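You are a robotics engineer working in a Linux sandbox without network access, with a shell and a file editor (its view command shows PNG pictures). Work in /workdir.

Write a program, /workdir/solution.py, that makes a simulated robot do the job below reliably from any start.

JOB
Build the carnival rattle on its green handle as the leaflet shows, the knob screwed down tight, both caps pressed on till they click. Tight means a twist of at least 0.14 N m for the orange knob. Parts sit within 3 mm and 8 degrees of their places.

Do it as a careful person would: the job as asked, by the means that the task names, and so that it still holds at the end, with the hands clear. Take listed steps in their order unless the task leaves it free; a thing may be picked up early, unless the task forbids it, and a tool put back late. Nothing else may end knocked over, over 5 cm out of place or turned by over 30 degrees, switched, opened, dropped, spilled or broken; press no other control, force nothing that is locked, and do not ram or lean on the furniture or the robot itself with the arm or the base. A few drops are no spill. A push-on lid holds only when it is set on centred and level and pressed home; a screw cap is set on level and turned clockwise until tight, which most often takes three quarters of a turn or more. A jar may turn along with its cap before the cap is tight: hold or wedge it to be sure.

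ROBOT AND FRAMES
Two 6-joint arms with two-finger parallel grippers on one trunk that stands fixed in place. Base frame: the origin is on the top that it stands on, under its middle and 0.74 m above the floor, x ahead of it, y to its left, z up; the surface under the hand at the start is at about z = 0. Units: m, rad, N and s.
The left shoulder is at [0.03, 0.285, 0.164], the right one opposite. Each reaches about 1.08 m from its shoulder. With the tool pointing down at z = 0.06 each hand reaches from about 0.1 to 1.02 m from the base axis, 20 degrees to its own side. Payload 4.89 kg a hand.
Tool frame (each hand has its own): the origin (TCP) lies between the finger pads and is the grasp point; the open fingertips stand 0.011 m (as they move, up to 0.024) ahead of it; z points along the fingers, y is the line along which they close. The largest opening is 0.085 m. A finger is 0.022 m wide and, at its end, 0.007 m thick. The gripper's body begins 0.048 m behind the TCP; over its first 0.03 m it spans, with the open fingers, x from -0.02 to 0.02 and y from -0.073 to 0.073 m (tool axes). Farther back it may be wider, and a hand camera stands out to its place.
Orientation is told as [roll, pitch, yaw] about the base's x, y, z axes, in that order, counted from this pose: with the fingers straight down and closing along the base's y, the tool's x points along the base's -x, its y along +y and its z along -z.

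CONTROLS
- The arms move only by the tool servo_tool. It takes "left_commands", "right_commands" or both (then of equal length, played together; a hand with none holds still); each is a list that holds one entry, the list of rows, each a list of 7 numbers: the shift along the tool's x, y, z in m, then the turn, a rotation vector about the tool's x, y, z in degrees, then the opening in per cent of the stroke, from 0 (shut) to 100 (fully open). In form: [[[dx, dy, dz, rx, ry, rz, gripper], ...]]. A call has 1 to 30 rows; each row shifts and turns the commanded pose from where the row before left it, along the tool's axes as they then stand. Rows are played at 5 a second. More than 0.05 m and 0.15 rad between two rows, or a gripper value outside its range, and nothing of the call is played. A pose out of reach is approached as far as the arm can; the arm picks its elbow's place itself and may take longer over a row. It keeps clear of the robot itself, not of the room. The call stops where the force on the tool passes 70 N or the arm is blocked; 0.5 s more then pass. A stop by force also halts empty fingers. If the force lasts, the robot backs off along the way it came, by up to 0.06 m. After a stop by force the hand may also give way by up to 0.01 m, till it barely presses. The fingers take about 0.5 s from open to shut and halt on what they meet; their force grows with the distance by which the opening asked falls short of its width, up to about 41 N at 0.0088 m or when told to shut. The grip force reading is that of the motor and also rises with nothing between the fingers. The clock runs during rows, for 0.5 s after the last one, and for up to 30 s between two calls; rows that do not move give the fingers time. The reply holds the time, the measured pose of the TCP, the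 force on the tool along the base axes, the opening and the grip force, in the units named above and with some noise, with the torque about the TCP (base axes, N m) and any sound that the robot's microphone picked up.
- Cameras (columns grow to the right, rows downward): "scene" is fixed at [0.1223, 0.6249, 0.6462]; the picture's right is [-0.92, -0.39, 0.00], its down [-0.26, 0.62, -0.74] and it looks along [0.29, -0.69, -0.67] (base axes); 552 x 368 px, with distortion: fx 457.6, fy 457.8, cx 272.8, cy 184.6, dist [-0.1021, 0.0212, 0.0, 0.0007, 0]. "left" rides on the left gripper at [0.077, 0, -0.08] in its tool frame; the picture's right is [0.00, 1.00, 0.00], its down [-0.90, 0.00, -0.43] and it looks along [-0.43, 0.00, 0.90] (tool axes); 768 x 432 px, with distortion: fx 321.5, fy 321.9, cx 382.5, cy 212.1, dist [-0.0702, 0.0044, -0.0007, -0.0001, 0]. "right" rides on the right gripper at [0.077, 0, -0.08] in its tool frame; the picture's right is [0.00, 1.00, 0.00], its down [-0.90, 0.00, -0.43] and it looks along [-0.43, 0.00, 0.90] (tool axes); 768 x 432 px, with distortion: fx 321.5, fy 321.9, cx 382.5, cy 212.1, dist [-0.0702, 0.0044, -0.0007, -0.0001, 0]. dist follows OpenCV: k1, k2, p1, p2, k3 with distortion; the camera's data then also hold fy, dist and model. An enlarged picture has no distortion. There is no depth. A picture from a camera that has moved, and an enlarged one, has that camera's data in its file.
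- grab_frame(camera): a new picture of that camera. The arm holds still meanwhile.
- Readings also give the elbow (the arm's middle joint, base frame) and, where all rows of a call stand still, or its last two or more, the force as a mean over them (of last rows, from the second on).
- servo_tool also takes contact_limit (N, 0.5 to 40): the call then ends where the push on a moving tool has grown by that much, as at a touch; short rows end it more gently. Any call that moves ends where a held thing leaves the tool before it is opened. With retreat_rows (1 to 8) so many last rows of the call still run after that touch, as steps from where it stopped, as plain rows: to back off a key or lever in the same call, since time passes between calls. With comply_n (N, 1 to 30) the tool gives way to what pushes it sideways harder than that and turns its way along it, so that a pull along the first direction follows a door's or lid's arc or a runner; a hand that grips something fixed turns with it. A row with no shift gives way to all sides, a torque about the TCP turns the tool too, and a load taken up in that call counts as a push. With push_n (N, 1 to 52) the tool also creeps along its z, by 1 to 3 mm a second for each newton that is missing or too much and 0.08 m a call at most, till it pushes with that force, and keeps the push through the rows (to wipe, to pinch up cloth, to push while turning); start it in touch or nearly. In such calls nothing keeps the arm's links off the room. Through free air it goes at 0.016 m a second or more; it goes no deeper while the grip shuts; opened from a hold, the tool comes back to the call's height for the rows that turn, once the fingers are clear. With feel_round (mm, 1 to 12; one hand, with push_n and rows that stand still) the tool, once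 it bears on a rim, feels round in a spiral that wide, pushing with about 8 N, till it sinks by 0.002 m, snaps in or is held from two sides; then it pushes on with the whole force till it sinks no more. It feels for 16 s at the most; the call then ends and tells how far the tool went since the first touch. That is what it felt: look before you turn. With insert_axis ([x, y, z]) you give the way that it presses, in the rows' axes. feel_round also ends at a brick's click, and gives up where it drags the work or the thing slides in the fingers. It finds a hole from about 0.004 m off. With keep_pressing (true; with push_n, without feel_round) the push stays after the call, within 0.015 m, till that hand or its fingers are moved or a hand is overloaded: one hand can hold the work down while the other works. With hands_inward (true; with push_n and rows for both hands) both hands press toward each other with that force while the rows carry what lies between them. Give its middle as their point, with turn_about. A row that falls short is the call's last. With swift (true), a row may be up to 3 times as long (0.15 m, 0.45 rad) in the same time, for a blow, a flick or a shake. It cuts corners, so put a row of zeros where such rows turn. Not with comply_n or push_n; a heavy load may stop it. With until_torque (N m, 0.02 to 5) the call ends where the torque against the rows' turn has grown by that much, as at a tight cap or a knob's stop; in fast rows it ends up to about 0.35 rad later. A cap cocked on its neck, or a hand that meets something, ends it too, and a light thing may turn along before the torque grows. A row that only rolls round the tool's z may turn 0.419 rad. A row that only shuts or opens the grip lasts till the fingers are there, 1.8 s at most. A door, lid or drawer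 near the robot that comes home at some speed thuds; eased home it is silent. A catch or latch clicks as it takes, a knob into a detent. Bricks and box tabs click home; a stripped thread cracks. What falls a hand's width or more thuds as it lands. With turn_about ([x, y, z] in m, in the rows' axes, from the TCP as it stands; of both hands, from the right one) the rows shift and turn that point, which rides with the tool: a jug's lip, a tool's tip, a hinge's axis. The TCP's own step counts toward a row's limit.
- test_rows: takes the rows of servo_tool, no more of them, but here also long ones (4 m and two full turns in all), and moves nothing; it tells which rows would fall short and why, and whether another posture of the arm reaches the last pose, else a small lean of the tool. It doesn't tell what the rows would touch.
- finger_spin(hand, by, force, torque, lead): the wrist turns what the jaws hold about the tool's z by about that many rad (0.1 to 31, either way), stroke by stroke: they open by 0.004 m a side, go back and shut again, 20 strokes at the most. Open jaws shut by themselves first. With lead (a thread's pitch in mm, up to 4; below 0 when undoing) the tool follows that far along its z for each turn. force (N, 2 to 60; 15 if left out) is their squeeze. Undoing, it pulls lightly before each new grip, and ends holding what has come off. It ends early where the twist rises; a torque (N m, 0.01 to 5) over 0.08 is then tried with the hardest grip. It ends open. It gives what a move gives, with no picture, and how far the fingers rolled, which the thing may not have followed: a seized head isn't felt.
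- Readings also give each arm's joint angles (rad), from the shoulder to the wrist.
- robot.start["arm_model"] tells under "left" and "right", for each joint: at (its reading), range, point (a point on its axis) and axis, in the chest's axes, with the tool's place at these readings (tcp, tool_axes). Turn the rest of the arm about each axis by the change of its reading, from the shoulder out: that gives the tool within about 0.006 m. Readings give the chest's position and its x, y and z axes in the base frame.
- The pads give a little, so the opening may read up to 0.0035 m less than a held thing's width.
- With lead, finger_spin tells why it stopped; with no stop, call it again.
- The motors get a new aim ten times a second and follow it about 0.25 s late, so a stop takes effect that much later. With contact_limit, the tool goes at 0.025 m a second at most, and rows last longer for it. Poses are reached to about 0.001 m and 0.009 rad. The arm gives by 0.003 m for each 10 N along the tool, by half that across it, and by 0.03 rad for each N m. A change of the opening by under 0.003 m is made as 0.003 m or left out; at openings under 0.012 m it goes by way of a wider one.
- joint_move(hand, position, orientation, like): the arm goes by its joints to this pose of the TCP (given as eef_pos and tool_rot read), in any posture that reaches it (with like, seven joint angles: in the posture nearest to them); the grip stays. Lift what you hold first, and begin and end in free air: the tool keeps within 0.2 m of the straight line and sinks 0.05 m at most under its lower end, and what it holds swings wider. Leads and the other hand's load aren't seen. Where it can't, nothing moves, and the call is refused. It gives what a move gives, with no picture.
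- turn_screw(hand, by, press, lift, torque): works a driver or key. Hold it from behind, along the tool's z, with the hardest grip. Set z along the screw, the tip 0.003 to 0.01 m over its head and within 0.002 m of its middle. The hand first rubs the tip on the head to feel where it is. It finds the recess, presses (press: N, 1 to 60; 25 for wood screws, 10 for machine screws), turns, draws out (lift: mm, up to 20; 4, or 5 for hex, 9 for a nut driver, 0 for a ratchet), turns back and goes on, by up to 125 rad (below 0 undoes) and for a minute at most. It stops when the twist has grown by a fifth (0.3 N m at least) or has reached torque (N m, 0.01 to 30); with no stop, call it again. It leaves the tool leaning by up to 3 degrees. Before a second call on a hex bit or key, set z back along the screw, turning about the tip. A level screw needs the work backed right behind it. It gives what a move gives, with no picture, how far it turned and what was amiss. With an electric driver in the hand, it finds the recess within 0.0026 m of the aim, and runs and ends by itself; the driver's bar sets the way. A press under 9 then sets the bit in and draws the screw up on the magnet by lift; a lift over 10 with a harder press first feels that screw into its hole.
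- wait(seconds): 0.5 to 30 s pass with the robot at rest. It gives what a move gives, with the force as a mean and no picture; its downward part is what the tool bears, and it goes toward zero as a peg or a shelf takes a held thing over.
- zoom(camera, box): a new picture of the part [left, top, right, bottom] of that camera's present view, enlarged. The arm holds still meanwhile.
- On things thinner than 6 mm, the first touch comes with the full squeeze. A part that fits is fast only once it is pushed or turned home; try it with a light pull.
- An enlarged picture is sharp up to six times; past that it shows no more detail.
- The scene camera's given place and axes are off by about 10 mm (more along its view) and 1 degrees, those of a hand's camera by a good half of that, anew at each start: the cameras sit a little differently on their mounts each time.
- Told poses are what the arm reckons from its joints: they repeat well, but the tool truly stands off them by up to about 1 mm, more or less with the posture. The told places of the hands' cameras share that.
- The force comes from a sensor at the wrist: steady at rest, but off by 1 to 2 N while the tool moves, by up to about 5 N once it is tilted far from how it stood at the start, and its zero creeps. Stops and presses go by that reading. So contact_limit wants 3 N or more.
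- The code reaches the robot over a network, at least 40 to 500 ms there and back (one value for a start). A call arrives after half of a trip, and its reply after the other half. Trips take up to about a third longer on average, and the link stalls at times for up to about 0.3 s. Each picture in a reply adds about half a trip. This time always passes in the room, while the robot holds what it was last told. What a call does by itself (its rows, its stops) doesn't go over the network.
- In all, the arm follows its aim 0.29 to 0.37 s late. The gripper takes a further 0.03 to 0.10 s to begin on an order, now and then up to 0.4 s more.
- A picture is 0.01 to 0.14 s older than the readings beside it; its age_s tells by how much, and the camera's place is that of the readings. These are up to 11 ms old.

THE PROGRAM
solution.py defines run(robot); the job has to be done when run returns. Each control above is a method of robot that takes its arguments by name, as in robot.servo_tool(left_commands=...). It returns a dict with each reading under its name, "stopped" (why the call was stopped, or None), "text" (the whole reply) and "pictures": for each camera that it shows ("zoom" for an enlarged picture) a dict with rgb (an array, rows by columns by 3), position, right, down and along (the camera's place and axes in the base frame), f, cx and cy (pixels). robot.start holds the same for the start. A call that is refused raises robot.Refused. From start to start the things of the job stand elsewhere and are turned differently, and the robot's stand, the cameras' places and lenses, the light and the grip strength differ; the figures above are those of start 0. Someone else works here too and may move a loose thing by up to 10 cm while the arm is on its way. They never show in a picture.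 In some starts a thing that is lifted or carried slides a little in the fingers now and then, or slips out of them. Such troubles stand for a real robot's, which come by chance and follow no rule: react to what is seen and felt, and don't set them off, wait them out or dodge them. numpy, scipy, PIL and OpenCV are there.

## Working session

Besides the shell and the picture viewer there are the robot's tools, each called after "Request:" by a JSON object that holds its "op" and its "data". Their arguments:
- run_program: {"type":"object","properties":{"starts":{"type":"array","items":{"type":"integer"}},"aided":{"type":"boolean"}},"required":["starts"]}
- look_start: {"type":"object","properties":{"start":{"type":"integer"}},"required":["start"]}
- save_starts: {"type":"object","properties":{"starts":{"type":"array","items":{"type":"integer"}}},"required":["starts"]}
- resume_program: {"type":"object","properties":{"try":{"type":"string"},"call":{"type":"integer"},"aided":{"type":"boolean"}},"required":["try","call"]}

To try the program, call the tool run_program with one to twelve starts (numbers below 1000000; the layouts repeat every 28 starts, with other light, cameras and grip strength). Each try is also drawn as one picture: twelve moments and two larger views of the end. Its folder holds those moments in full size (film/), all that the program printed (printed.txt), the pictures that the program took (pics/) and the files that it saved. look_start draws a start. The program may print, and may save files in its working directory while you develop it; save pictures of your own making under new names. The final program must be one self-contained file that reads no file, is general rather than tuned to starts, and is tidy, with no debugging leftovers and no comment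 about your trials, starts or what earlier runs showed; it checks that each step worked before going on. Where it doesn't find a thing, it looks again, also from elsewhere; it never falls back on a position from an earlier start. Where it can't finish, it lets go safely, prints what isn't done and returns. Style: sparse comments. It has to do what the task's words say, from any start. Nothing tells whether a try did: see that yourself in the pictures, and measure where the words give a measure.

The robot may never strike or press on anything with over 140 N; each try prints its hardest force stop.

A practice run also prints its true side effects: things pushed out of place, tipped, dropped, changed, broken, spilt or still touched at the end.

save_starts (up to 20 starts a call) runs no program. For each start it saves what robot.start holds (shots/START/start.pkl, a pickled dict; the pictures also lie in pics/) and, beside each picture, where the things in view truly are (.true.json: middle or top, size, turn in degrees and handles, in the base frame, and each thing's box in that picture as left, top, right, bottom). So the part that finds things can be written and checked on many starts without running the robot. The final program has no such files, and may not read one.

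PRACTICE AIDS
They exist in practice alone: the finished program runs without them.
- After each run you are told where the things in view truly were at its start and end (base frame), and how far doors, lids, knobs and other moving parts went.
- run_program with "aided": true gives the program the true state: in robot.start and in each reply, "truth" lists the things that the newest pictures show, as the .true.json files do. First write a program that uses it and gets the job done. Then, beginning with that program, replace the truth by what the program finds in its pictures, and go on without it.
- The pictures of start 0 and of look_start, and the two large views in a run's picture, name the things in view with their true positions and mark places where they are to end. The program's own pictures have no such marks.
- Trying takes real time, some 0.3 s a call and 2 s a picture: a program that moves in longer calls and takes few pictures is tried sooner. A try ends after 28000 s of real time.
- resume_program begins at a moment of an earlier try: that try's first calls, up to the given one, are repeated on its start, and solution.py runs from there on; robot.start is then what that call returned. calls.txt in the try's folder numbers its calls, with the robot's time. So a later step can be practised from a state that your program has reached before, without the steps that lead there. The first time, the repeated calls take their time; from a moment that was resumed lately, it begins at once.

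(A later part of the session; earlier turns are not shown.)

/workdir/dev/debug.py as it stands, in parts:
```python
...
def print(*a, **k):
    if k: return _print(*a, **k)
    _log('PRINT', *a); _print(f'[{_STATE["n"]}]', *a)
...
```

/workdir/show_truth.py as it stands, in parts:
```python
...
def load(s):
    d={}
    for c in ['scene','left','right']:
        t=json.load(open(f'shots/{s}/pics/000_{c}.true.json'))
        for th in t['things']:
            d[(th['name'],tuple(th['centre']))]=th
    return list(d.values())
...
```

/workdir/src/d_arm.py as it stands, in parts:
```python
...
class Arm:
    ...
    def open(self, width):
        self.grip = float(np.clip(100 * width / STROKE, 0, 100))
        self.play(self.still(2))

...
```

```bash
            at = ray[max(0, met + round(1.3 * part.shape.lo[2] / MM))]
            local = apply(inv(self.rig), at)[:2]
            if np.all((local > AREA[0]) & (local < AREA[1])) and (free[met] or part.upset):
                found.append((not free[met], len(found), at, heading))
        return [hint[2:] for hint in sorted(found)[:3]]

    def outlines(self, view, part):
        """Places in a wide picture that show the outline of the part lying flat, each with its heading."""
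        way, reach = part.sides[0] if part is self.tongue else pose(), 0.07 if part.long else 0.035
        tiles = apply(self.rig, [(x, y, 0) for x, y in product(*[np.arange(a + reach, b, 1.8 * reach) for a, b in AREA.T])])
        tiles[:, 2] = self.floor(tiles)
        plates = [p.T for p in (self.blue, self.checked) if p.T is not None]
        tiles = np.vstack([tiles] + [apply(T, [(x, 0, 0.003) for x in (-0.05, 0, 0.05)]) for T in plates])
        guesses = [pose(P - UP * part.bottom(way), yaw=a * DEG) @ way
                   for P in tiles for a in range(0, 180, 3 if part.long else 180)]
        view.screens, found = [], []
        for _, T in search(view, part.shape, guesses, reach):
            if all(np.linalg.norm(T[:3, 3] - at) > reach / 2 for at, _ in found) and self.plausible(part, T):
                found.append((T[:3, 3], yaw_of(T)))
            if len(found) == 3:
                break
        return found

    def spot(self, view, part):
        """Looks for the part from where a wide picture was taken; returns the places that need a closer look."""
        if part.home is not None:
            home = self.rig @ part.home
            if self.sight(self.arm.T, apply(home, part.shape.points), self.hand()) < 0.7 and not part.upset:
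                return []
            if self.glance(part, [home], 6 * MM):
                return []
        hints = self.patches(view, part) if part.colour else []
        if part.home is not None and not hints:
            hints = self.outlines(view, part)
        for at, heading in hints:
            if not part.upset and not -6 * MM < self.beyond(at) < part.radius:
                upright = self.rests(part, np.r_[at[:2], self.floor(at) - part.shape.lo[2]], heading)[0][0]
                if self.glance(part, upright, 0.012 + part.radius / 10):
                    return []
        return hints

    def scan(self):
        """Looks from one place after another till every part is found."""
        for eye in LOOKOUTS:
            missing = sorted((p for p in self.parts if p.T is None), key=lambda p: -p.radius)
            if not missing:
                return
            eye = apply(self.rig, eye) + self.chance.uniform(-0.015, 0.015, 3)
            self.use(self.nearer(eye, 0.15))
            self.look_down_from(eye)
            wide = self.picture()
            for part, hints in [(p, self.spot(wide, p)) for p in missing]:
                any(self.study(part, *self.rests(part, *hint), 0.018 + part.radius / 10) for hint in hints)
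'''
open(p,'w').write(new)

p='src/a_geometry.py'; s=open(p).read()
s+='''

def gap_to(things, P):
    """The least distance of the points from the placed shapes, counted up to 8 mm."""
    gap = 8 * MM
    for shape, T in things:
        L = apply(inv(T), P)
        L = L[np.all((L > shape.lo - 8 * MM) & (L < shape.hi + 8 * MM), 1)]
        if len(L):
            gap = min(gap, shape.distance(L).min())
    return gap
'''
open(p,'w').write(s)
EOF
cat > src/f_job.py <<'EOF'


# ---------------------------------------------------------------- handling

APPROACH = 0.07
STAND_OFF = 0.026
MOST_LEAN = 58 * DEG
TILTS = np.array([0, 6, -6, 10, -10, 14, -14, 21, -21, 32, -32, 45, -45, 55, -55]) * DEG
SLIDES = np.array([0, 2.5, -2.5, 5, -5, 8, -8]) * MM


@dataclass
class Plan:
    """A grasp (the tool's pose in the part's frame), how the part is to stand at the end, and where."""
    cost: float
    grasp: np.ndarray
    width: float
    bite: float = 1.0
    opening: float = 0.0
    stance: np.ndarray = None
    goal: np.ndarray = None


class Hands(Bench):
    """Plans grasps that touch nothing else, picks parts up and puts them aside."""

    def way_out(self, T):
        out = backed(T, APPROACH)
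        return [T, backed(T, 0.02), backed(T, 0.045), out, shifted(out, UP * 0.035), shifted(out, UP * 0.07)]

    def way_room(self, T, opening, things):
        """The room of the hand at T and on its way out from there."""
        gap = 8 * MM
        for coarse, S in product((True, False), self.way_out(T)):
            if gap > 0:
                gap = min(gap, self.room(apply(S, hand_points(round(opening / MM), coarse)), things))
        return gap

    def clearing(self, T, width, things, most):
        """How far over T the hand has room to let go, and that room; None if it is more than most."""
        for lift in np.arange(0.3 * MM, most, MM):
            gap = self.way_room(shifted(T, UP * lift), width + 8 * MM, things)
            if gap > MM:
                return lift, gap
        return None

    def awkward(self, T):
        """A cost for wrist turns far from the middle of the range, and for leaning."""
        turn = abs(self.arm.heading(T) + self.arm.side * np.pi / 4)
        return 0.1 * turn ** 2 + (turn > 140 * DEG) + max(0, angle(T[:3, 2], -UP) - 0.3)

    def stance(self, part, grasp, tumble):
        """The part upright or, to right it by a tumble, nearly upright or on its side; with a cost."""
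        S = FLIP if part.flips and grasp[2, 2] > 0 else pose()
        lean = swing((S @ grasp)[:3, 2], -UP)
        size = np.linalg.norm(lean)
        if size < (38 if tumble else 23) * DEG:
            return S, 0.0
        for tilt, cost in ((min(size - 38 * DEG, 24 * DEG), 0), (90 * DEG, 2)):
            if tumble and not part.long and abs(size - tilt) < MOST_LEAN:
                S = pose(R=rotv(lean * tilt / size)) @ S
                return shifted(S, UP * (part.shape.lo[2] - part.bottom(S))), cost + tilt
        return None, np.inf

    def grasps(self, part, stance):
        """All ways to lay the pads on the part's faces with the fingertips clear of what it lies on."""
        bottom = part.bottom(part.T)
        for grip, tilt in product(part.grips, TILTS):
            F = part.T @ grip.frame
            turn = tilt + np.round(np.arctan2(-F[2, 0], -F[2, 2]) / (np.pi / 2)) * np.pi / 2
            T = F @ pose(R=rotv(Y * turn))
            S, base = stance(inv(part.T) @ T)
            if S is None or abs(F[2, 1]) > 0.6 or T[2, 2] > -np.cos(MOST_LEAN):
                continue
            base += grip.cost + 2 * abs(tilt) + self.awkward(T)
            face, full = grip.face @ rotv(Y * turn), max(grip.depth, 5 * MM * abs(np.sin(turn)))
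            for slide in SLIDES:
                ends = apply(T, corners((slide, 0, full), (0.011, grip.width / 2 + 0.008, 0)))
                backs = [max(0, (floor + 1.6 * MM - ends[:, 2]).max() / -T[2, 2]) for floor in (self.floor(ends), bottom)]
                for back in backs[:1 + (backs[1] > backs[0] + MM)]:
                    bite = full - back - face[np.abs(face[:, 0] - slide) < 9.5 * MM, 2].min(initial=1)
                    if bite > min(3.5 * MM, 0.4 * np.ptp(grip.face[:, 2])):
                        grasp = inv(part.T) @ T @ pose((slide, 0, full - back - tip(grip.width)))
                        cost = base + 50 * abs(slide) + max(0, 1 - bite / (6.5 * MM)) * 2
                        yield Plan(cost, grasp, grip.width, bite, stance=S)

    def picks(self, part, things, stance, most=24):
        """The best ways to take hold of the part where it lies."""
        points, plans = part.shape.points[::4], []
        for plan in sorted(self.grasps(part, stance), key=lambda p: p.cost):
            if len(plans) >= most and plan.cost > min(p.cost for p in plans):
                break
            T, load = part.T @ plan.grasp, apply(inv(plan.grasp), points)
            gap, spare = max((self.way_room(T, plan.width + 2 * spare, things) + spare, spare) for spare in (5 * MM, 2.5 * MM))
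            gap -= spare
            if (gap > 0.8 * MM and hand_shape(round(plan.width / MM) + 3).distance(load).min() > 0
                    and all(gap_to(things, apply(S, load)) > -1.4 * MM for S in self.way_out(T)[1:])):
                seen = self.sight(backed(T, STAND_OFF), apply(T, load[::2]), things)
                plan.cost += (13 * MM - gap - spare) / (8 * MM) + (gap < 2 * MM) + 1 - seen
                plan.opening = plan.width + 2 * spare
                plans.append(plan)
        return sorted(plans, key=lambda p: p.cost)[:most]

    def plan(self, part, places, tumble=False, drop=8 * MM):
        """The best way to bring the part to one of the places (upright poses), or None."""
        def stance(grasp):
            return self.stance(part, grasp, tumble)

        things, held = self.things(part), self.arm.part is part
        first = self.arm if held else self.nearer(part.T[:3, 3])
        for arm in [first] if held else [first, self.other(first)]:
            self.use(arm)
            picks = ([Plan(0, inv(arm.held), arm.width, stance=stance(inv(arm.held))[0])] if held
                     else self.picks(part, things, stance))
            pairs = [replace(p, cost=p.cost + self.awkward(place @ p.stance @ p.grasp), goal=place @ p.stance)
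                     for p in picks for place in places if p.stance is not None]
            plans = []
            for plan in sorted(pairs, key=lambda p: p.cost):
                clear = len(plans) < 30 and self.clearing(plan.goal @ plan.grasp, plan.width, things, drop)
                if clear:
                    plans.append(replace(plan, cost=plan.cost + 150 * clear[0] + 1 - clear[1] / (8 * MM)))
            for plan in sorted(plans, key=lambda p: p.cost):
                put, way = plan.goal @ plan.grasp, [arm.aim]
                if not held:
                    out = backed(part.T @ plan.grasp, APPROACH)
                    way = arm.route(arm.aim, out) + [part.T @ plan.grasp, out]
                if arm.reaches(way + arm.route(way[-1], shifted(put, UP * APPROACH)) + [put]):
                    return plan
        return None

    def grasp(self, part, plan):
        """Closes the fingers on the part, after a last look at it."""
        arm = self.arm
        arm.grip = 100 * plan.opening / STROKE
        arm.travel(backed(part.T @ plan.grasp, APPROACH), gently=True)
        arm.exit = arm.aim
        arm.move(backed(part.T @ plan.grasp, STAND_OFF), step=5 * MM, contact_limit=6)
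        if self.sight(arm.T, apply(part.T, part.shape.points), self.hand() + self.things(part)) > 0.3:
            known = part.T
            if not self.glance(part, [known], 5 * MM):
                part.T = known
                raise Trouble(f'the {part.name} is no longer where it was')
        T = part.T @ plan.grasp
        arm.settle(backed(T, STAND_OFF), np.zeros((1, 3)), 0.6 * MM)
        if not arm.attempt(T, step=3 * MM, contact_limit=6) and (arm.T - T)[2, 3] > 1.5 * MM:
            raise Trouble(f'the fingers met something beside the {part.name}')
        if plan.bite < 3 * MM:
            arm.lower(T[2, 3] - 4 * MM, 4, MM)
            arm.move(shifted(arm.T, UP * (tip(plan.width) - tip(plan.opening) + 0.6 * MM)))
        arm.open(0)
        if not max(plan.width - 4 * MM, 1.2 * MM) < arm.width < plan.width + 2.5 * MM:
            arm.open(plan.opening)
            raise Trouble(f'the fingers did not get the {part.name}')

    def bring(self, part, places, **options):
        """Picks the part up, unless it is held, so that it can go to one of the places; returns the plan or None."""
        plan = self.plan(part, places, **options)
        if plan and self.arm.part is None:
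            arm = self.arm
            self.grasp(part, plan)
            arm.part, arm.held, part.T = part, inv(arm.T) @ part.T, None
            arm.withdraw()
        return plan

    def measure_hold(self):
        """Sees how the part sits in the fingers."""
        arm, part = self.arm, self.arm.part
        shape = part.shape
        view = arm.view(apply(arm.T @ arm.held, corners((shape.lo + shape.hi) / 2, (shape.hi - shape.lo) / 2 + 7 * MM)))
        view.screens = self.hand()[:1]
        sigma = [2 * MM, MM, 2 * MM, DEG, 3 * DEG, 1e-4 if part.turns > 12 else 2 * DEG]
        best, best_score = None, 0.5
        for pitch, radius in [(0, 1.5 * MM)] + [(a, 8 * MM) for a in (0, 4, -4, 9, -9, 15, -15, 22, -22, 30, -30)]:
            for _, T in search(view, shape, [arm.T @ nudged(arm.held, np.r_[0, 0, 0, Y * pitch * DEG])], radius):
                start = inv(arm.T) @ T
                x, share = align([view], shape, lambda x, k: arm.T @ nudged(start, x), sigma, (14, 10, 6, 4, 3, 3))
                score = share - min(0.25, 0.02 * abs(offset(nudged(start, x), arm.held)[4]) / DEG)
                if score > best_score:
                    best, best_score = nudged(start, x), score
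            if best_score > 0.8:
                break
        if best is None:
            raise Trouble(f'the {part.name} is not seen in the fingers')
        arm.held = best

    def release(self):
        arm = self.arm
        arm.part.T, arm.part = arm.T @ arm.held, None
        arm.exit = backed(arm.aim, APPROACH)
        arm.withdraw()

    def to_come(self, parts):
        return [(p.shape, self.rig @ p.seat) for p in parts]

    def free_places(self, part):
        """Upright poses of the part on the board with room all round."""
        if part.long:
            return [self.rig @ part.home @ turned(UP, a) for a in (0, 180)]
        grid = np.array([(x, y, BOARD_TOP) for x in np.arange(-0.2, 0.31, 0.01) for y in np.arange(-0.02, 0.131, 0.01)])
        P = apply(self.rig, grid)
        gap = np.minimum(0.045, -self.beyond(P) - part.radius)
        for shape, T in self.things(part) + self.to_come(self.parts):
            for z, wide in ((0.01, 0), (0.006, 0), (0.044, 0.02), (0.09, 0.035)):
                d = shape.distance(apply(inv(T), P + UP * z))
                gap = np.minimum(gap, d - part.radius - wide * (apply(T, shape.corners)[:, 2].max() > 0.05))
        worth = gap - 0.03 * np.linalg.norm(P - (self.arm.T if part.T is None else part.T)[:3, 3], axis=1)
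        best = np.argmax(worth)
        second = np.argmax(worth - (np.linalg.norm(P - P[best], axis=1) < 0.08))
        return [pose(P[k] - UP * part.shape.lo[2], yaw=a * DEG) for k in (best, second) for a in range(0, 360, 30)
                if k == best or gap[k] > min(0.03, 0.8 * gap[best])]

    def set_aside(self, part):
        """Moves a part to a free place, upright or a step nearer to upright; tells whether there was a way."""
        plan = self.bring(part, self.free_places(part), tumble=True)
        if plan is None:
            return False
        arm = self.arm
        arm.travel(arm.raised(plan.goal @ plan.grasp))
        with suppress(Trouble):
            self.measure_hold()
        T = plan.goal @ inv(arm.held)
        lift, _ = self.clearing(T, arm.width, self.things(), 0.015) or (0, 0)
        arm.travel(shifted(T, UP * (lift + 0.008)), gently=True)
        arm.lower(T[2, 3] + lift, 5)
        self.release()
        part.upset = part.tilt(part.T) > 5 * DEG or part.T[2, 3] > plan.goal[2, 3] + 2.5 * MM
        if part.upset:
            part.T = None
        return True


# ---------------------------------------------------------------- building

TWIST = 0.25


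class Job(Hands):
    def guides(self, part):
        """What the part goes onto, each with the x (rig frame) at which the two meet."""
        if part is self.tongue:
            return [(self.block, 0.114), (self.spindle, 0)]
        if part is self.block or part in self.caps:
            return [(self.blue, 0.12)]
        return [(self.spindle, 0)] + {self.blue: [(self.post, 0.118)], self.checked: [(self.blue, 0.12)]}.get(part, [])

    def seat(self, part):
        guides, xs = zip(*self.guides(part))
        frames = [g.T @ inv(g.seat) for g in guides]
        marks = [apply(F, (x, 0, g.seat[2, 3] + g.shape.hi[2] - 8 * MM)) for F, x, g in zip(frames, xs, guides)]
        along = (marks[1] - marks[0]) / (xs[1] - xs[0]) if len(marks) > 1 else frames[0][:3, 0]
        return pose((*marks[0][:2], self.rig[2, 3]), yaw=np.arctan2(along[1], along[0])) @ shifted(part.seat, -X * xs[0])

    def in_place(self, part):
        if part.T is None:
            return False
        seat = self.seat(part)
        if part.turns >= 12:
            seat = pose(seat[:3, 3], yaw=yaw_of(part.T))
        for A in part.alike:
            miss = apply(part.T @ A, part.shape.corners * 0.8) - apply(seat, part.shape.corners * 0.8)
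            if np.abs(miss[:, :2]).max() < 2.8 * MM and -3 * MM < miss[:, 2].min() < miss[:, 2].max() < part.proud + 1.2 * MM:
                part.T = part.T @ A
                return True
        return False

    def sight_guide(self, part, guide):
        """With the tool turned as it will be, looks past the held part at what that goes onto."""
        arm = self.arm
        shape = PIN_TIPS if guide is self.blue and self.block.placed else guide.shape
        points = apply(guide.T, shape.points)
        points = points[points[:, 2] > points[:, 2].max() - 0.012][::3]
        T = arm.raised(self.seat(part) @ inv(arm.held))
        options = [shifted(T, T[:3, :3] @ (x, y, 0) * [1, 1, 0])
                   for x in (0, 0.03, -0.03, -0.06) for y in (0, 0.02, -0.02, 0.035, -0.035)]
        around = np.vstack([points + d * 2 * MM for d in (X, -X, Y, -Y)])
        arm.travel(max(options, key=lambda G: self.sight(G, around, self.hand(G)) - 2 * np.linalg.norm((G - T)[:3, 3])
                       + 0.05 * self.chance.random()))
        low = points * [1, 1, 0] + UP * 0.1
        view = self.picture(np.vstack([corners(P, 0.02) for P in np.vstack([points, low])[::5]]), guide)
        sigma = [MM, MM, 0.4 * MM, 0.2 * DEG, 0.2 * DEG, 0.2 * DEG if shape is PIN_TIPS else DEG]
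        starts = [guide.T] + [T for _, T in search(view, shape, [guide.T], 3 * MM)]
        T, share = max((refine([view], shape, T, sigma) for T in starts), key=lambda f: f[1])
        if share < 0.45:
            raise Trouble(f'the place for the {part.name} is not seen as it should be')
        guide.T = T

    def threaded(self, part):
        """How far over its seat the part may be let go without leaving its guide."""
        return min(8 * MM, part.entry - part.bottom(part.seat) - 2.2 * MM)

    def fetch(self, part):
        """Gets the part into the fingers in a way in which it can be fitted."""
        for _ in range(4):
            self.locate(part)
            seat = self.seat(part)
            plan = self.bring(part, [seat @ turned(UP, 360 * k / part.turns) for k in range(part.turns)],
                              drop=self.threaded(part))
            if plan:
                self.arm.held = self.arm.held @ inv(plan.goal) @ seat
                return
            if not self.set_aside(part) and not self.make_room(part):
                break
        raise Trouble(f'there is no way to take the {part.name}')

    def make_room(self, part):
        """Sets a close neighbour aside."""
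        near = [p for p in self.parts if p is not part and p.T is not None and not (p.placed or p.long or self.arm.part)
                and part.shape.distance(apply(inv(part.T), p.T[:3, 3])) < 0.05]
        return any(self.set_aside(p) for p in near)

    def set_on(self, part):
        """Lines the held part up with its guides, lowers it home and lets go."""
        arm = self.arm
        for guide, _ in self.guides(part):
            self.sight_guide(part, guide)
        self.measure_hold()
        T = self.seat(part) @ inv(arm.held)
        clear = self.clearing(T, arm.width, self.things(), self.threaded(part))
        if not clear:
            raise Trouble(f'the {part.name} has slid too far in the fingers')
        over = shifted(T, UP * (part.entry + 5 * MM - part.bottom(part.seat)))
        arm.move(shifted(over, UP * 0.015), over)
        ends = np.outer([-0.7, 0.7], X * part.shape.hi[0])
        arm.settle(over, apply(arm.held, ends), 0.25 * MM if part is self.tongue else 0.4 * MM)
        arm.exit, arm.sounds = arm.aim, ''
        arm.lower(T[2, 3] + clear[0], 8)
        if arm.T[2, 3] > T[2, 3] + clear[0] + part.proud and 'snap' not in arm.sounds:
            raise Trouble(f'the {part.name} did not go on')
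        part.clicked = 'snap' in arm.sounds
        self.release()

    def confirm(self, part):
        for _ in range(2):
            seat = self.seat(part)
            guesses = [seat @ turned(UP, a) for a in ((0, 10, 20) if part is self.knob else (0,))]
            if self.study(part, [guesses], [], 5 * MM) and self.in_place(part):
                return
        part.upset = True
        raise Trouble(f'the {part.name} is not seen in its place')

    def tighten(self, knob):
        plans = [Plan(0, grip.frame @ pose(UP * (grip.depth - tip(grip.width))), grip.width, opening=grip.width + 0.01)
                 for grip in knob.grips]
        knob.T = pose(knob.T[:3, 3], yaw=yaw_of(knob.T))
        self.grasp(knob, min(plans, key=lambda p: self.awkward(knob.T @ p.grasp)))
        arm = self.arm
        arm.press(6, keep=True)
        for _ in range(3):
            stopped = arm.spin(31, TWIST)
            if stopped:
                break
        arm.withdraw()
        if 'torque' not in (stopped or ''):
            raise Trouble('the knob did not come tight')

    def press_home(self, cap):
        arm = self.arm
        T = pose(cap.T[:3, 3] + UP * (cap.shape.hi[2] + tip(0)), tool_rotation(-arm.side * np.pi / 2))
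        arm.grip, arm.sounds = 0.0, ''
        arm.travel(shifted(T, UP * 0.008))
        arm.lower(T[2, 3] - 2 * MM, 5, MM)
        for force in (20, 35, 50):
            if 'snap' not in arm.sounds:
                arm.press(force)
        cap.clicked = 'snap' in arm.sounds
        arm.withdraw()
        if not cap.clicked:
            raise Trouble(f'the {cap.name} did not click')

    def fit(self, part):
        self.locate(part)
        if not part.placed and not self.in_place(part):
            self.fetch(part)
            self.set_on(part)
            self.confirm(part)
        part.placed = True
        if part is self.knob:
            self.tighten(part)
        elif part in self.caps and not part.clicked:
            self.press_home(part)
        part.done = True

    def locate(self, part):
        if self.arm.part not in (None, part):
            self.set_aside(self.arm.part)
        if self.arm.part is None and part.T is None:
            self.scan()
        if self.arm.part is not part and (part.T is None or self.arm.part):
            raise Trouble(f'the {part.name} was not found')

    def clear_site(self, part):
        """Sets a part aside if the growing rattle would shut it in."""
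        self.locate(part)
        earlier = self.parts[:self.parts.index(part)]
        things = self.things(part, *earlier) + self.to_come(earlier)
        picks = [] if self.arm.part else self.picks(part, things, lambda G: self.stance(part, G, False), 1)
        if not picks or picks[0].cost > 1.6:
            self.set_aside(part)

    def persist(self, step, *on, times=8):
        for _ in range(times):
            try:
                self.arm.withdraw()
                return step(*on)
            except (Trouble, self.robot.Refused) as why:
                print('Trying again:', why)
                for part in self.parts:
                    if not part.placed and self.arm.part is None:
                        part.T = None
        raise Trouble('too many tries')

    def build(self):
        self.use(self.right)
        self.find_rig()
        self.calibrate()
        self.use(self.left)
        self.calibrate()
        self.assemble()

    def assemble(self):
        for part in self.parts:
            if not part.long and not self.blue.placed:
                with suppress(Trouble):
                    self.persist(self.clear_site, part, times=3)
        for part in self.parts:
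            if not part.done:
                self.persist(self.fit, part)

    def finish(self):
        arm = self.arm
        if arm.part and not self.set_aside(arm.part):
            arm.lower(0, 5)
            self.release()
        arm.travel(arm.rest)


def run(robot):
    job = Job(robot)
    try:
        job.build()
    except (Trouble, robot.Refused) as why:
        print(f'Giving up ({why}). Not fitted:', ', '.join(p.name for p in job.parts if not p.done))
    with suppress(Trouble):
        job.persist(job.finish, times=3)
EOF
python3 - <<'EOF'
p='/workdir/src/a_geometry.py'; s=open(p).read()
s=s.replace("from functools import lru_cache","from contextlib import suppress\nfrom dataclasses import dataclass, replace\nfrom functools import lru_cache")
open(p,'w').write(s)
p='/workdir/src/b_models.py'; s=open(p).read()
s=s.replace("self.upset = self.placed = self.done = False","self.upset = self.placed = self.clicked = self.done = False")
open(p,'w').write(s)
p='/workdir/src/d_arm.py'; s=open(p).read()
old=s[s.index("    def press(self, force):"):s.index("    def view(self")]
s=s.replace(old,'''    def press(self, force, keep=False):
        """Pushes along the tool with that force, then eases off."""
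        self.play(self.still(6), push_n=force)
        if not keep:
            self.play(self.still(4), push_n=3)
        self.aim = self.T

    def spin(self, by, torque):
        """Turns what lies between the fingers along its thread; returns why that stopped, or None."""
        reply = self.read(self.robot.finger_spin(hand=self.name, by=by, force=15, torque=torque, lead=float(np.sign(by))))
        self.aim, self.grip = self.T, 100 * self.width / STROKE
        return reply['stopped']

''')
open(p,'w').write(s)
EOF
grep -n "finger" runs/018_start2/log.txt runs/01[234]_start0/log.txt | grep -i "finge " | cut -c1-520; grep -n "finge" runs/01[234]_start0/log.txt | cut -c1-520 | head
```

```text
runs/018_start2/log.txt:386:[241 504s]   finge l 0 {'hand': 'left', 'by': 31, 'force': 15, 'torque': 0.25, 'lead': 1} p [288.1  34.9 165.8] r [ -0.3  -0.3 165. ] F [ 0.2 -0.7  0.8] M [ 0.11  0.   -0.01] w 0.042  fingers rolled: 18.326 | strokes: 7
runs/014_start0/log.txt:5:[188 405s]   finge r 0 {'hand': 'right', 'by': 12, 'force': 15, 'torque': 0.2, 'lead': 1.25} p [237.2 -15.2 166. ] r [  -0.8    0.  -101.8] F [-0.1  0.5  1.3] M [-0.07 -0.02  0.  ] w 0.042  fingers rolled: 12.008 | strokes: 5
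runs/014_start0/log.txt:7:[190 451s]   finge r 0 {'hand': 'right', 'by': 12, 'force': 15, 'torque': 0.2, 'lead': 1.25} p [238.  -15.6 164.6] r [ 0.9  0.6 37.2] F [-0.4  0.5  0.9] M [-0.06 -0.05 -0.01] w 0.0417 the twist at the wrist rose to the torque asked for fingers rolled: 6.72 | strokes: 5 | stopped: the twist at the wrist rose to the torque asked for
runs/014_start0/log.txt:9:[192 463s]   finge r 0 {'hand': 'right', 'by': 12, 'force': 15, 'torque': 0.2, 'lead': 1.25} p [238.  -15.7 164.8] r [ 0.7  0.5 26. ] F [0.7 0.7 1.6] M [-0.1   0.1  -0.01] w 0.0417 the twist at the wrist rose to the torque asked for fingers rolled: 0.017 | strokes: 2 | stopped: the twist at the wrist rose to the torque asked for
runs/014_start0/log.txt:5:[188 405s]   finge r 0 {'hand': 'right', 'by': 12, 'force': 15, 'torque': 0.2, 'lead': 1.25} p [237.2 -15.2 166. ] r [  -0.8    0.  -101.8] F [-0.1  0.5  1.3] M [-0.07 -0.02  0.  ] w 0.042  fingers rolled: 12.008 | strokes: 5
runs/014_start0/log.txt:6:[188 405s] PRINT spin 148.1 [-0.1  0.5  1.3] [-0.07 -0.02  0.  ] [  -0.8     0.   -101.81] None ['time_s: 404.7', 'fingers rolled: 12.008', 'strokes: 5'] ['stopped', 'text', 'time_s', 'fingers rolled', 'strokes', 'pictures']
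runs/014_start0/log.txt:7:[190 451s]   finge r 0 {'hand': 'right', 'by': 12, 'force': 15, 'torque': 0.2, 'lead': 1.25} p [238.  -15.6 164.6] r [ 0.9  0.6 37.2] F [-0.4  0.5  0.9] M [-0.06 -0.05 -0.01] w 0.0417 the twist at the wrist rose to the torque asked for fingers rolled: 6.72 | strokes: 5 | stopped: the twist at the wrist rose to the torque asked for
runs/014_start0/log.txt:8:[190 451s] PRINT spin 146.7 [-0.4  0.5  0.9] [-0.06 -0.05 -0.01] [ 0.92  0.57 37.18] the twist at the wrist rose to the torque asked for ['time_s: 450.6', 'fingers rolled: 6.72', 'strokes: 5', 'stopped: the twist at the wrist rose to the torque asked for'] ['stopped', 'text', 'time_s', 'fingers rolled', 'strokes', 'pictures']
runs/014_start0/log.txt:9:[192 463s]   finge r 0 {'hand': 'right', 'by': 12, 'force': 15, 'torque': 0.2, 'lead': 1.25} p [238.  -15.7 164.8] r [ 0.7  0.5 26. ] F [0.7 0.7 1.6] M [-0.1   0.1  -0.01] w 0.0417 the twist at the wrist rose to the torque asked for fingers rolled: 0.017 | strokes: 2 | stopped: the twist at the wrist rose to the torque asked for
runs/014_start0/log.txt:10:[192 463s] PRINT spin 146.9 [0.7 0.7 1.6] [-0.1   0.1  -0.01] [ 0.69  0.52 26.01] the twist at the wrist rose to the torque asked for ['time_s: 463.0', 'fingers rolled: 0.017', 'strokes: 2', 'stopped: the twist at the wrist rose to the torque asked for'] ['stopped', 'text', 'time_s', 'fingers rolled', 'strokes', 'pictures']
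```

```bash
cd /workdir && python3 - <<'EOF'
import pickle,numpy as np
s=pickle.load(open('shots/0/start.pkl','rb'))
print([k for k in s])
for h in('left','right'):
    m=s['arm_model'][h]
    for k,v in m.items():
        if k=='joints':
            for j in v: print(h,j)
        else: print(h,k,v)
EOF
grep -n "p \[" runs/018_start2/log.txt | sed -n '/finge/,$p' | head -8 | cut -c1-200;  grep -n "p \[" runs/018_start2/log.txt | grep -B2 finge | cut -c1-200; grep -B2 -A3 finge runs/018_start3/log.txt | cut -c1-250
```

```text
['stopped', 'text', 'time_s', 'left_eef_pos', 'left_tool_rot', 'left_wrist_force', 'left_wrist_torque', 'left_grip_width', 'left_gripper_force', 'left_joint angles', 'left_elbow', 'right_eef_pos', 'right_tool_rot', 'right_wrist_force', 'right_wrist_torque', 'right_grip_width', 'right_gripper_force', 'right_joint angles', 'right_elbow', 'chest position', 'chest axes', 'pictures', 'arm_model']
left at [0.21817, 0.04852, 0.0, 1.57045, 1.62019, 1.56975, 0.21782]
left range [[-2.96706, 2.96706], [-1.65806, 1.95477], [0.0, 0.0], [0.03491, 2.86234], [-1.15192, 4.76475], [-2.96706, 2.96706], [-3.05433, 3.05433]]
left point [[0.06, 0.42, 0.0], [0.0301, 0.2853, 0.0], [0.0301, 0.2853, 0.0], [0.0786, 0.4087, 0.4245], [0.4608, 0.3239, 0.4057], [0.4333, 0.2, 0.4057], [0.5311, 0.1782, 0.3058]]
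left axis [[0.0, 0.0, -1.0], [0.2165, 0.9763, 0.0], [0.0, 0.0, 0.0], [0.2165, 0.9763, 0.0], [-0.2165, -0.9763, 0.0], [0.9763, -0.2165, 0.0013], [-0.001, 0.0013, 1.0]]
left slides [False, False, False, False, False, False, False]
left tcp [0.5312, 0.178, 0.1637]
left tool_axes [[-1.0, 0.0003, -0.001], [0.0003, 1.0, -0.0013], [0.001, -0.0013, -1.0]]
right at [0.12654, -0.04102, 0.0, 1.55195, 1.50971, 1.57149, 0.12566]
right range [[-2.96706, 2.96706], [-1.65806, 1.95477], [0.0, 0.0], [0.03491, 2.86234], [-1.15192, 4.76475], [-2.96706, 2.96706], [-3.05433, 3.05433]]
right point [[0.06, -0.42, 0.0], [0.0426, -0.2831, 0.0], [0.0426, -0.2831, 0.0], [0.0418, -0.4153, 0.4247], [0.43, -0.3659, 0.4481], [0.414, -0.2399, 0.4481], [0.5131, -0.2274, 0.348]]
right axis [[0.0, 0.0, 1.0], [-0.1261, 0.992, 0.0], [0.0, 0.0, 0.0], [-0.1261, 0.992, 0.0], [0.1261, -0.992, 0.0], [-0.992, -0.1261, 0.0012], [-0.0011, -0.0009, -1.0]]
right slides [False, False, False, False, False, False, False]
right tcp [0.5129, -0.2275, 0.2059]
right tool_axes [[-1.0, -0.0008, 0.0011], [-0.0008, 1.0, -0.0009], [-0.0011, -0.0009, -1.0]]
386:[241 504s]   finge l 0 {'hand': 'left', 'by': 31, 'force': 15, 'torque': 0.25, 'lead': 1} p [288.1  34.9 165.8] r [ -0.3  -0.3 165. ] F [ 0.2 -0.7  0.8] M [ 0.11  0.   -0.01] w 0.042  fingers roll
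388:[242 505s]   servo l 2  p [288.1  34.9 165.8] r [ -0.3  -0.3 165. ] F [ 0.3 -0.5  0.6] M [ 0.07  0.01 -0.01] w 0.0499  
389:[243 507s]   servo l 5  p [288.6  35.1 186. ] r [ -0.3  -0.3 165. ] F [-0.1 -0.1  0.4] M [ 0.   -0.05 -0.03] w 0.0499  
390:[244 508s]   servo l 3  p [288.4  35.  235.8] r [ -0.2  -0.1 165. ] F [ 0.5 -0.6  0.4] M [ 0.08  0.04 -0.02] w 0.0499  
394:[245 510s]   servo l 5  p [289.   35.3 256.1] r [ -0.2  -0.1 165. ] F [ 0.2 -0.5  0.9] M [ 0.08  0.01 -0.03] w 0.0499  
395:[246 512s]   servo l 3  p [288.9  35.1 305.6] r [ -0.2  -0.1 165. ] F [ 0.5 -0.3  0.2] M [0.03 0.04 0.  ] w 0.0499  
401:[248 513s]   servo l 2  p [288.9  35.2 306.6] r [ -0.2  -0.1 165. ] F [ 0.2 -0.1  0.7] M [0.01 0.01 0.  ] w 0.0367  
402:[249 519s]   servo l 23  p [288.9  35.  235.7] r [ -0.2   0.7 -44.8] F [ 0.6 -0.3  0.9] M [ 0.04  0.07 -0.01] w 0.0367  
384:[239 438s]   servo l 17 {'contact_limit': 5} p [288.4  34.2 167.9] r [  0.    0.  -45.2] F [ 0.6 -0.1  1.6] M [0.05 0.01 0.01] w 0.0281 stopped in row 17 (left hand): the force on the tool changed
385:[240 439s]   servo l 4 {'push_n': 6} p [288.6  34.1 167.9] r [  0.    0.  -45.2] F [0.4 0.7 5.6] M [0.04 0.07 0.  ] w 0.0281  
386:[241 504s]   finge l 0 {'hand': 'left', 'by': 31, 'force': 15, 'torque': 0.25, 'lead': 1} p [288.1  34.9 165.8] r [ -0.3  -0.3 165. ] F [ 0.2 -0.7  0.8] M [ 0.11  0.   -0.01] w 0.042  fingers roll
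[245 470s]   servo r 4 {'contact_limit': 5} p [289.6 -13.5 167. ] r [ 0.1  0.4 44.6] F [0.5 0.1 1.3] M [-0.04  0.07  0.  ] w 0.0275 stopped in row 4 (right hand): the force on the tool changed by as much as was asked; the commanded pose now lies on t
[246 471s]   servo r 4 {'push_n': 6} p [289.8 -13.4 166.9] r [ 0.1  0.4 44.6] F [-0.1 -0.2  5.7] M [-0.06  0.05  0.  ] w 0.0275  
[247 536s]   finge r 0 {'hand': 'right', 'by': 31, 'force': 15, 'torque': 0.25, 'lead': 1} p [288.8 -14.1 165.5] r [  -0.3    0.2 -104.6] F [0.1 0.1 0.1] M [ 0.    0.03 -0.02] w 0.0416  fingers rolled: 18.326 | strokes: 7
[247 536s] >>> release
[248 537s]   servo r 2  p [288.8 -14.1 165.5] r [  -0.3    0.2 -104.6] F [0.3 0.1 0.3] M [-0.01  0.05 -0.02] w 0.0496  
[249 539s]   servo r 5  p [288.4 -14.4 184.9] r [  -0.3    0.2 -104.6] F [ 0.4  0.4 -0.2] M [-0.06  0.07 -0.03] w 0.0496  
```

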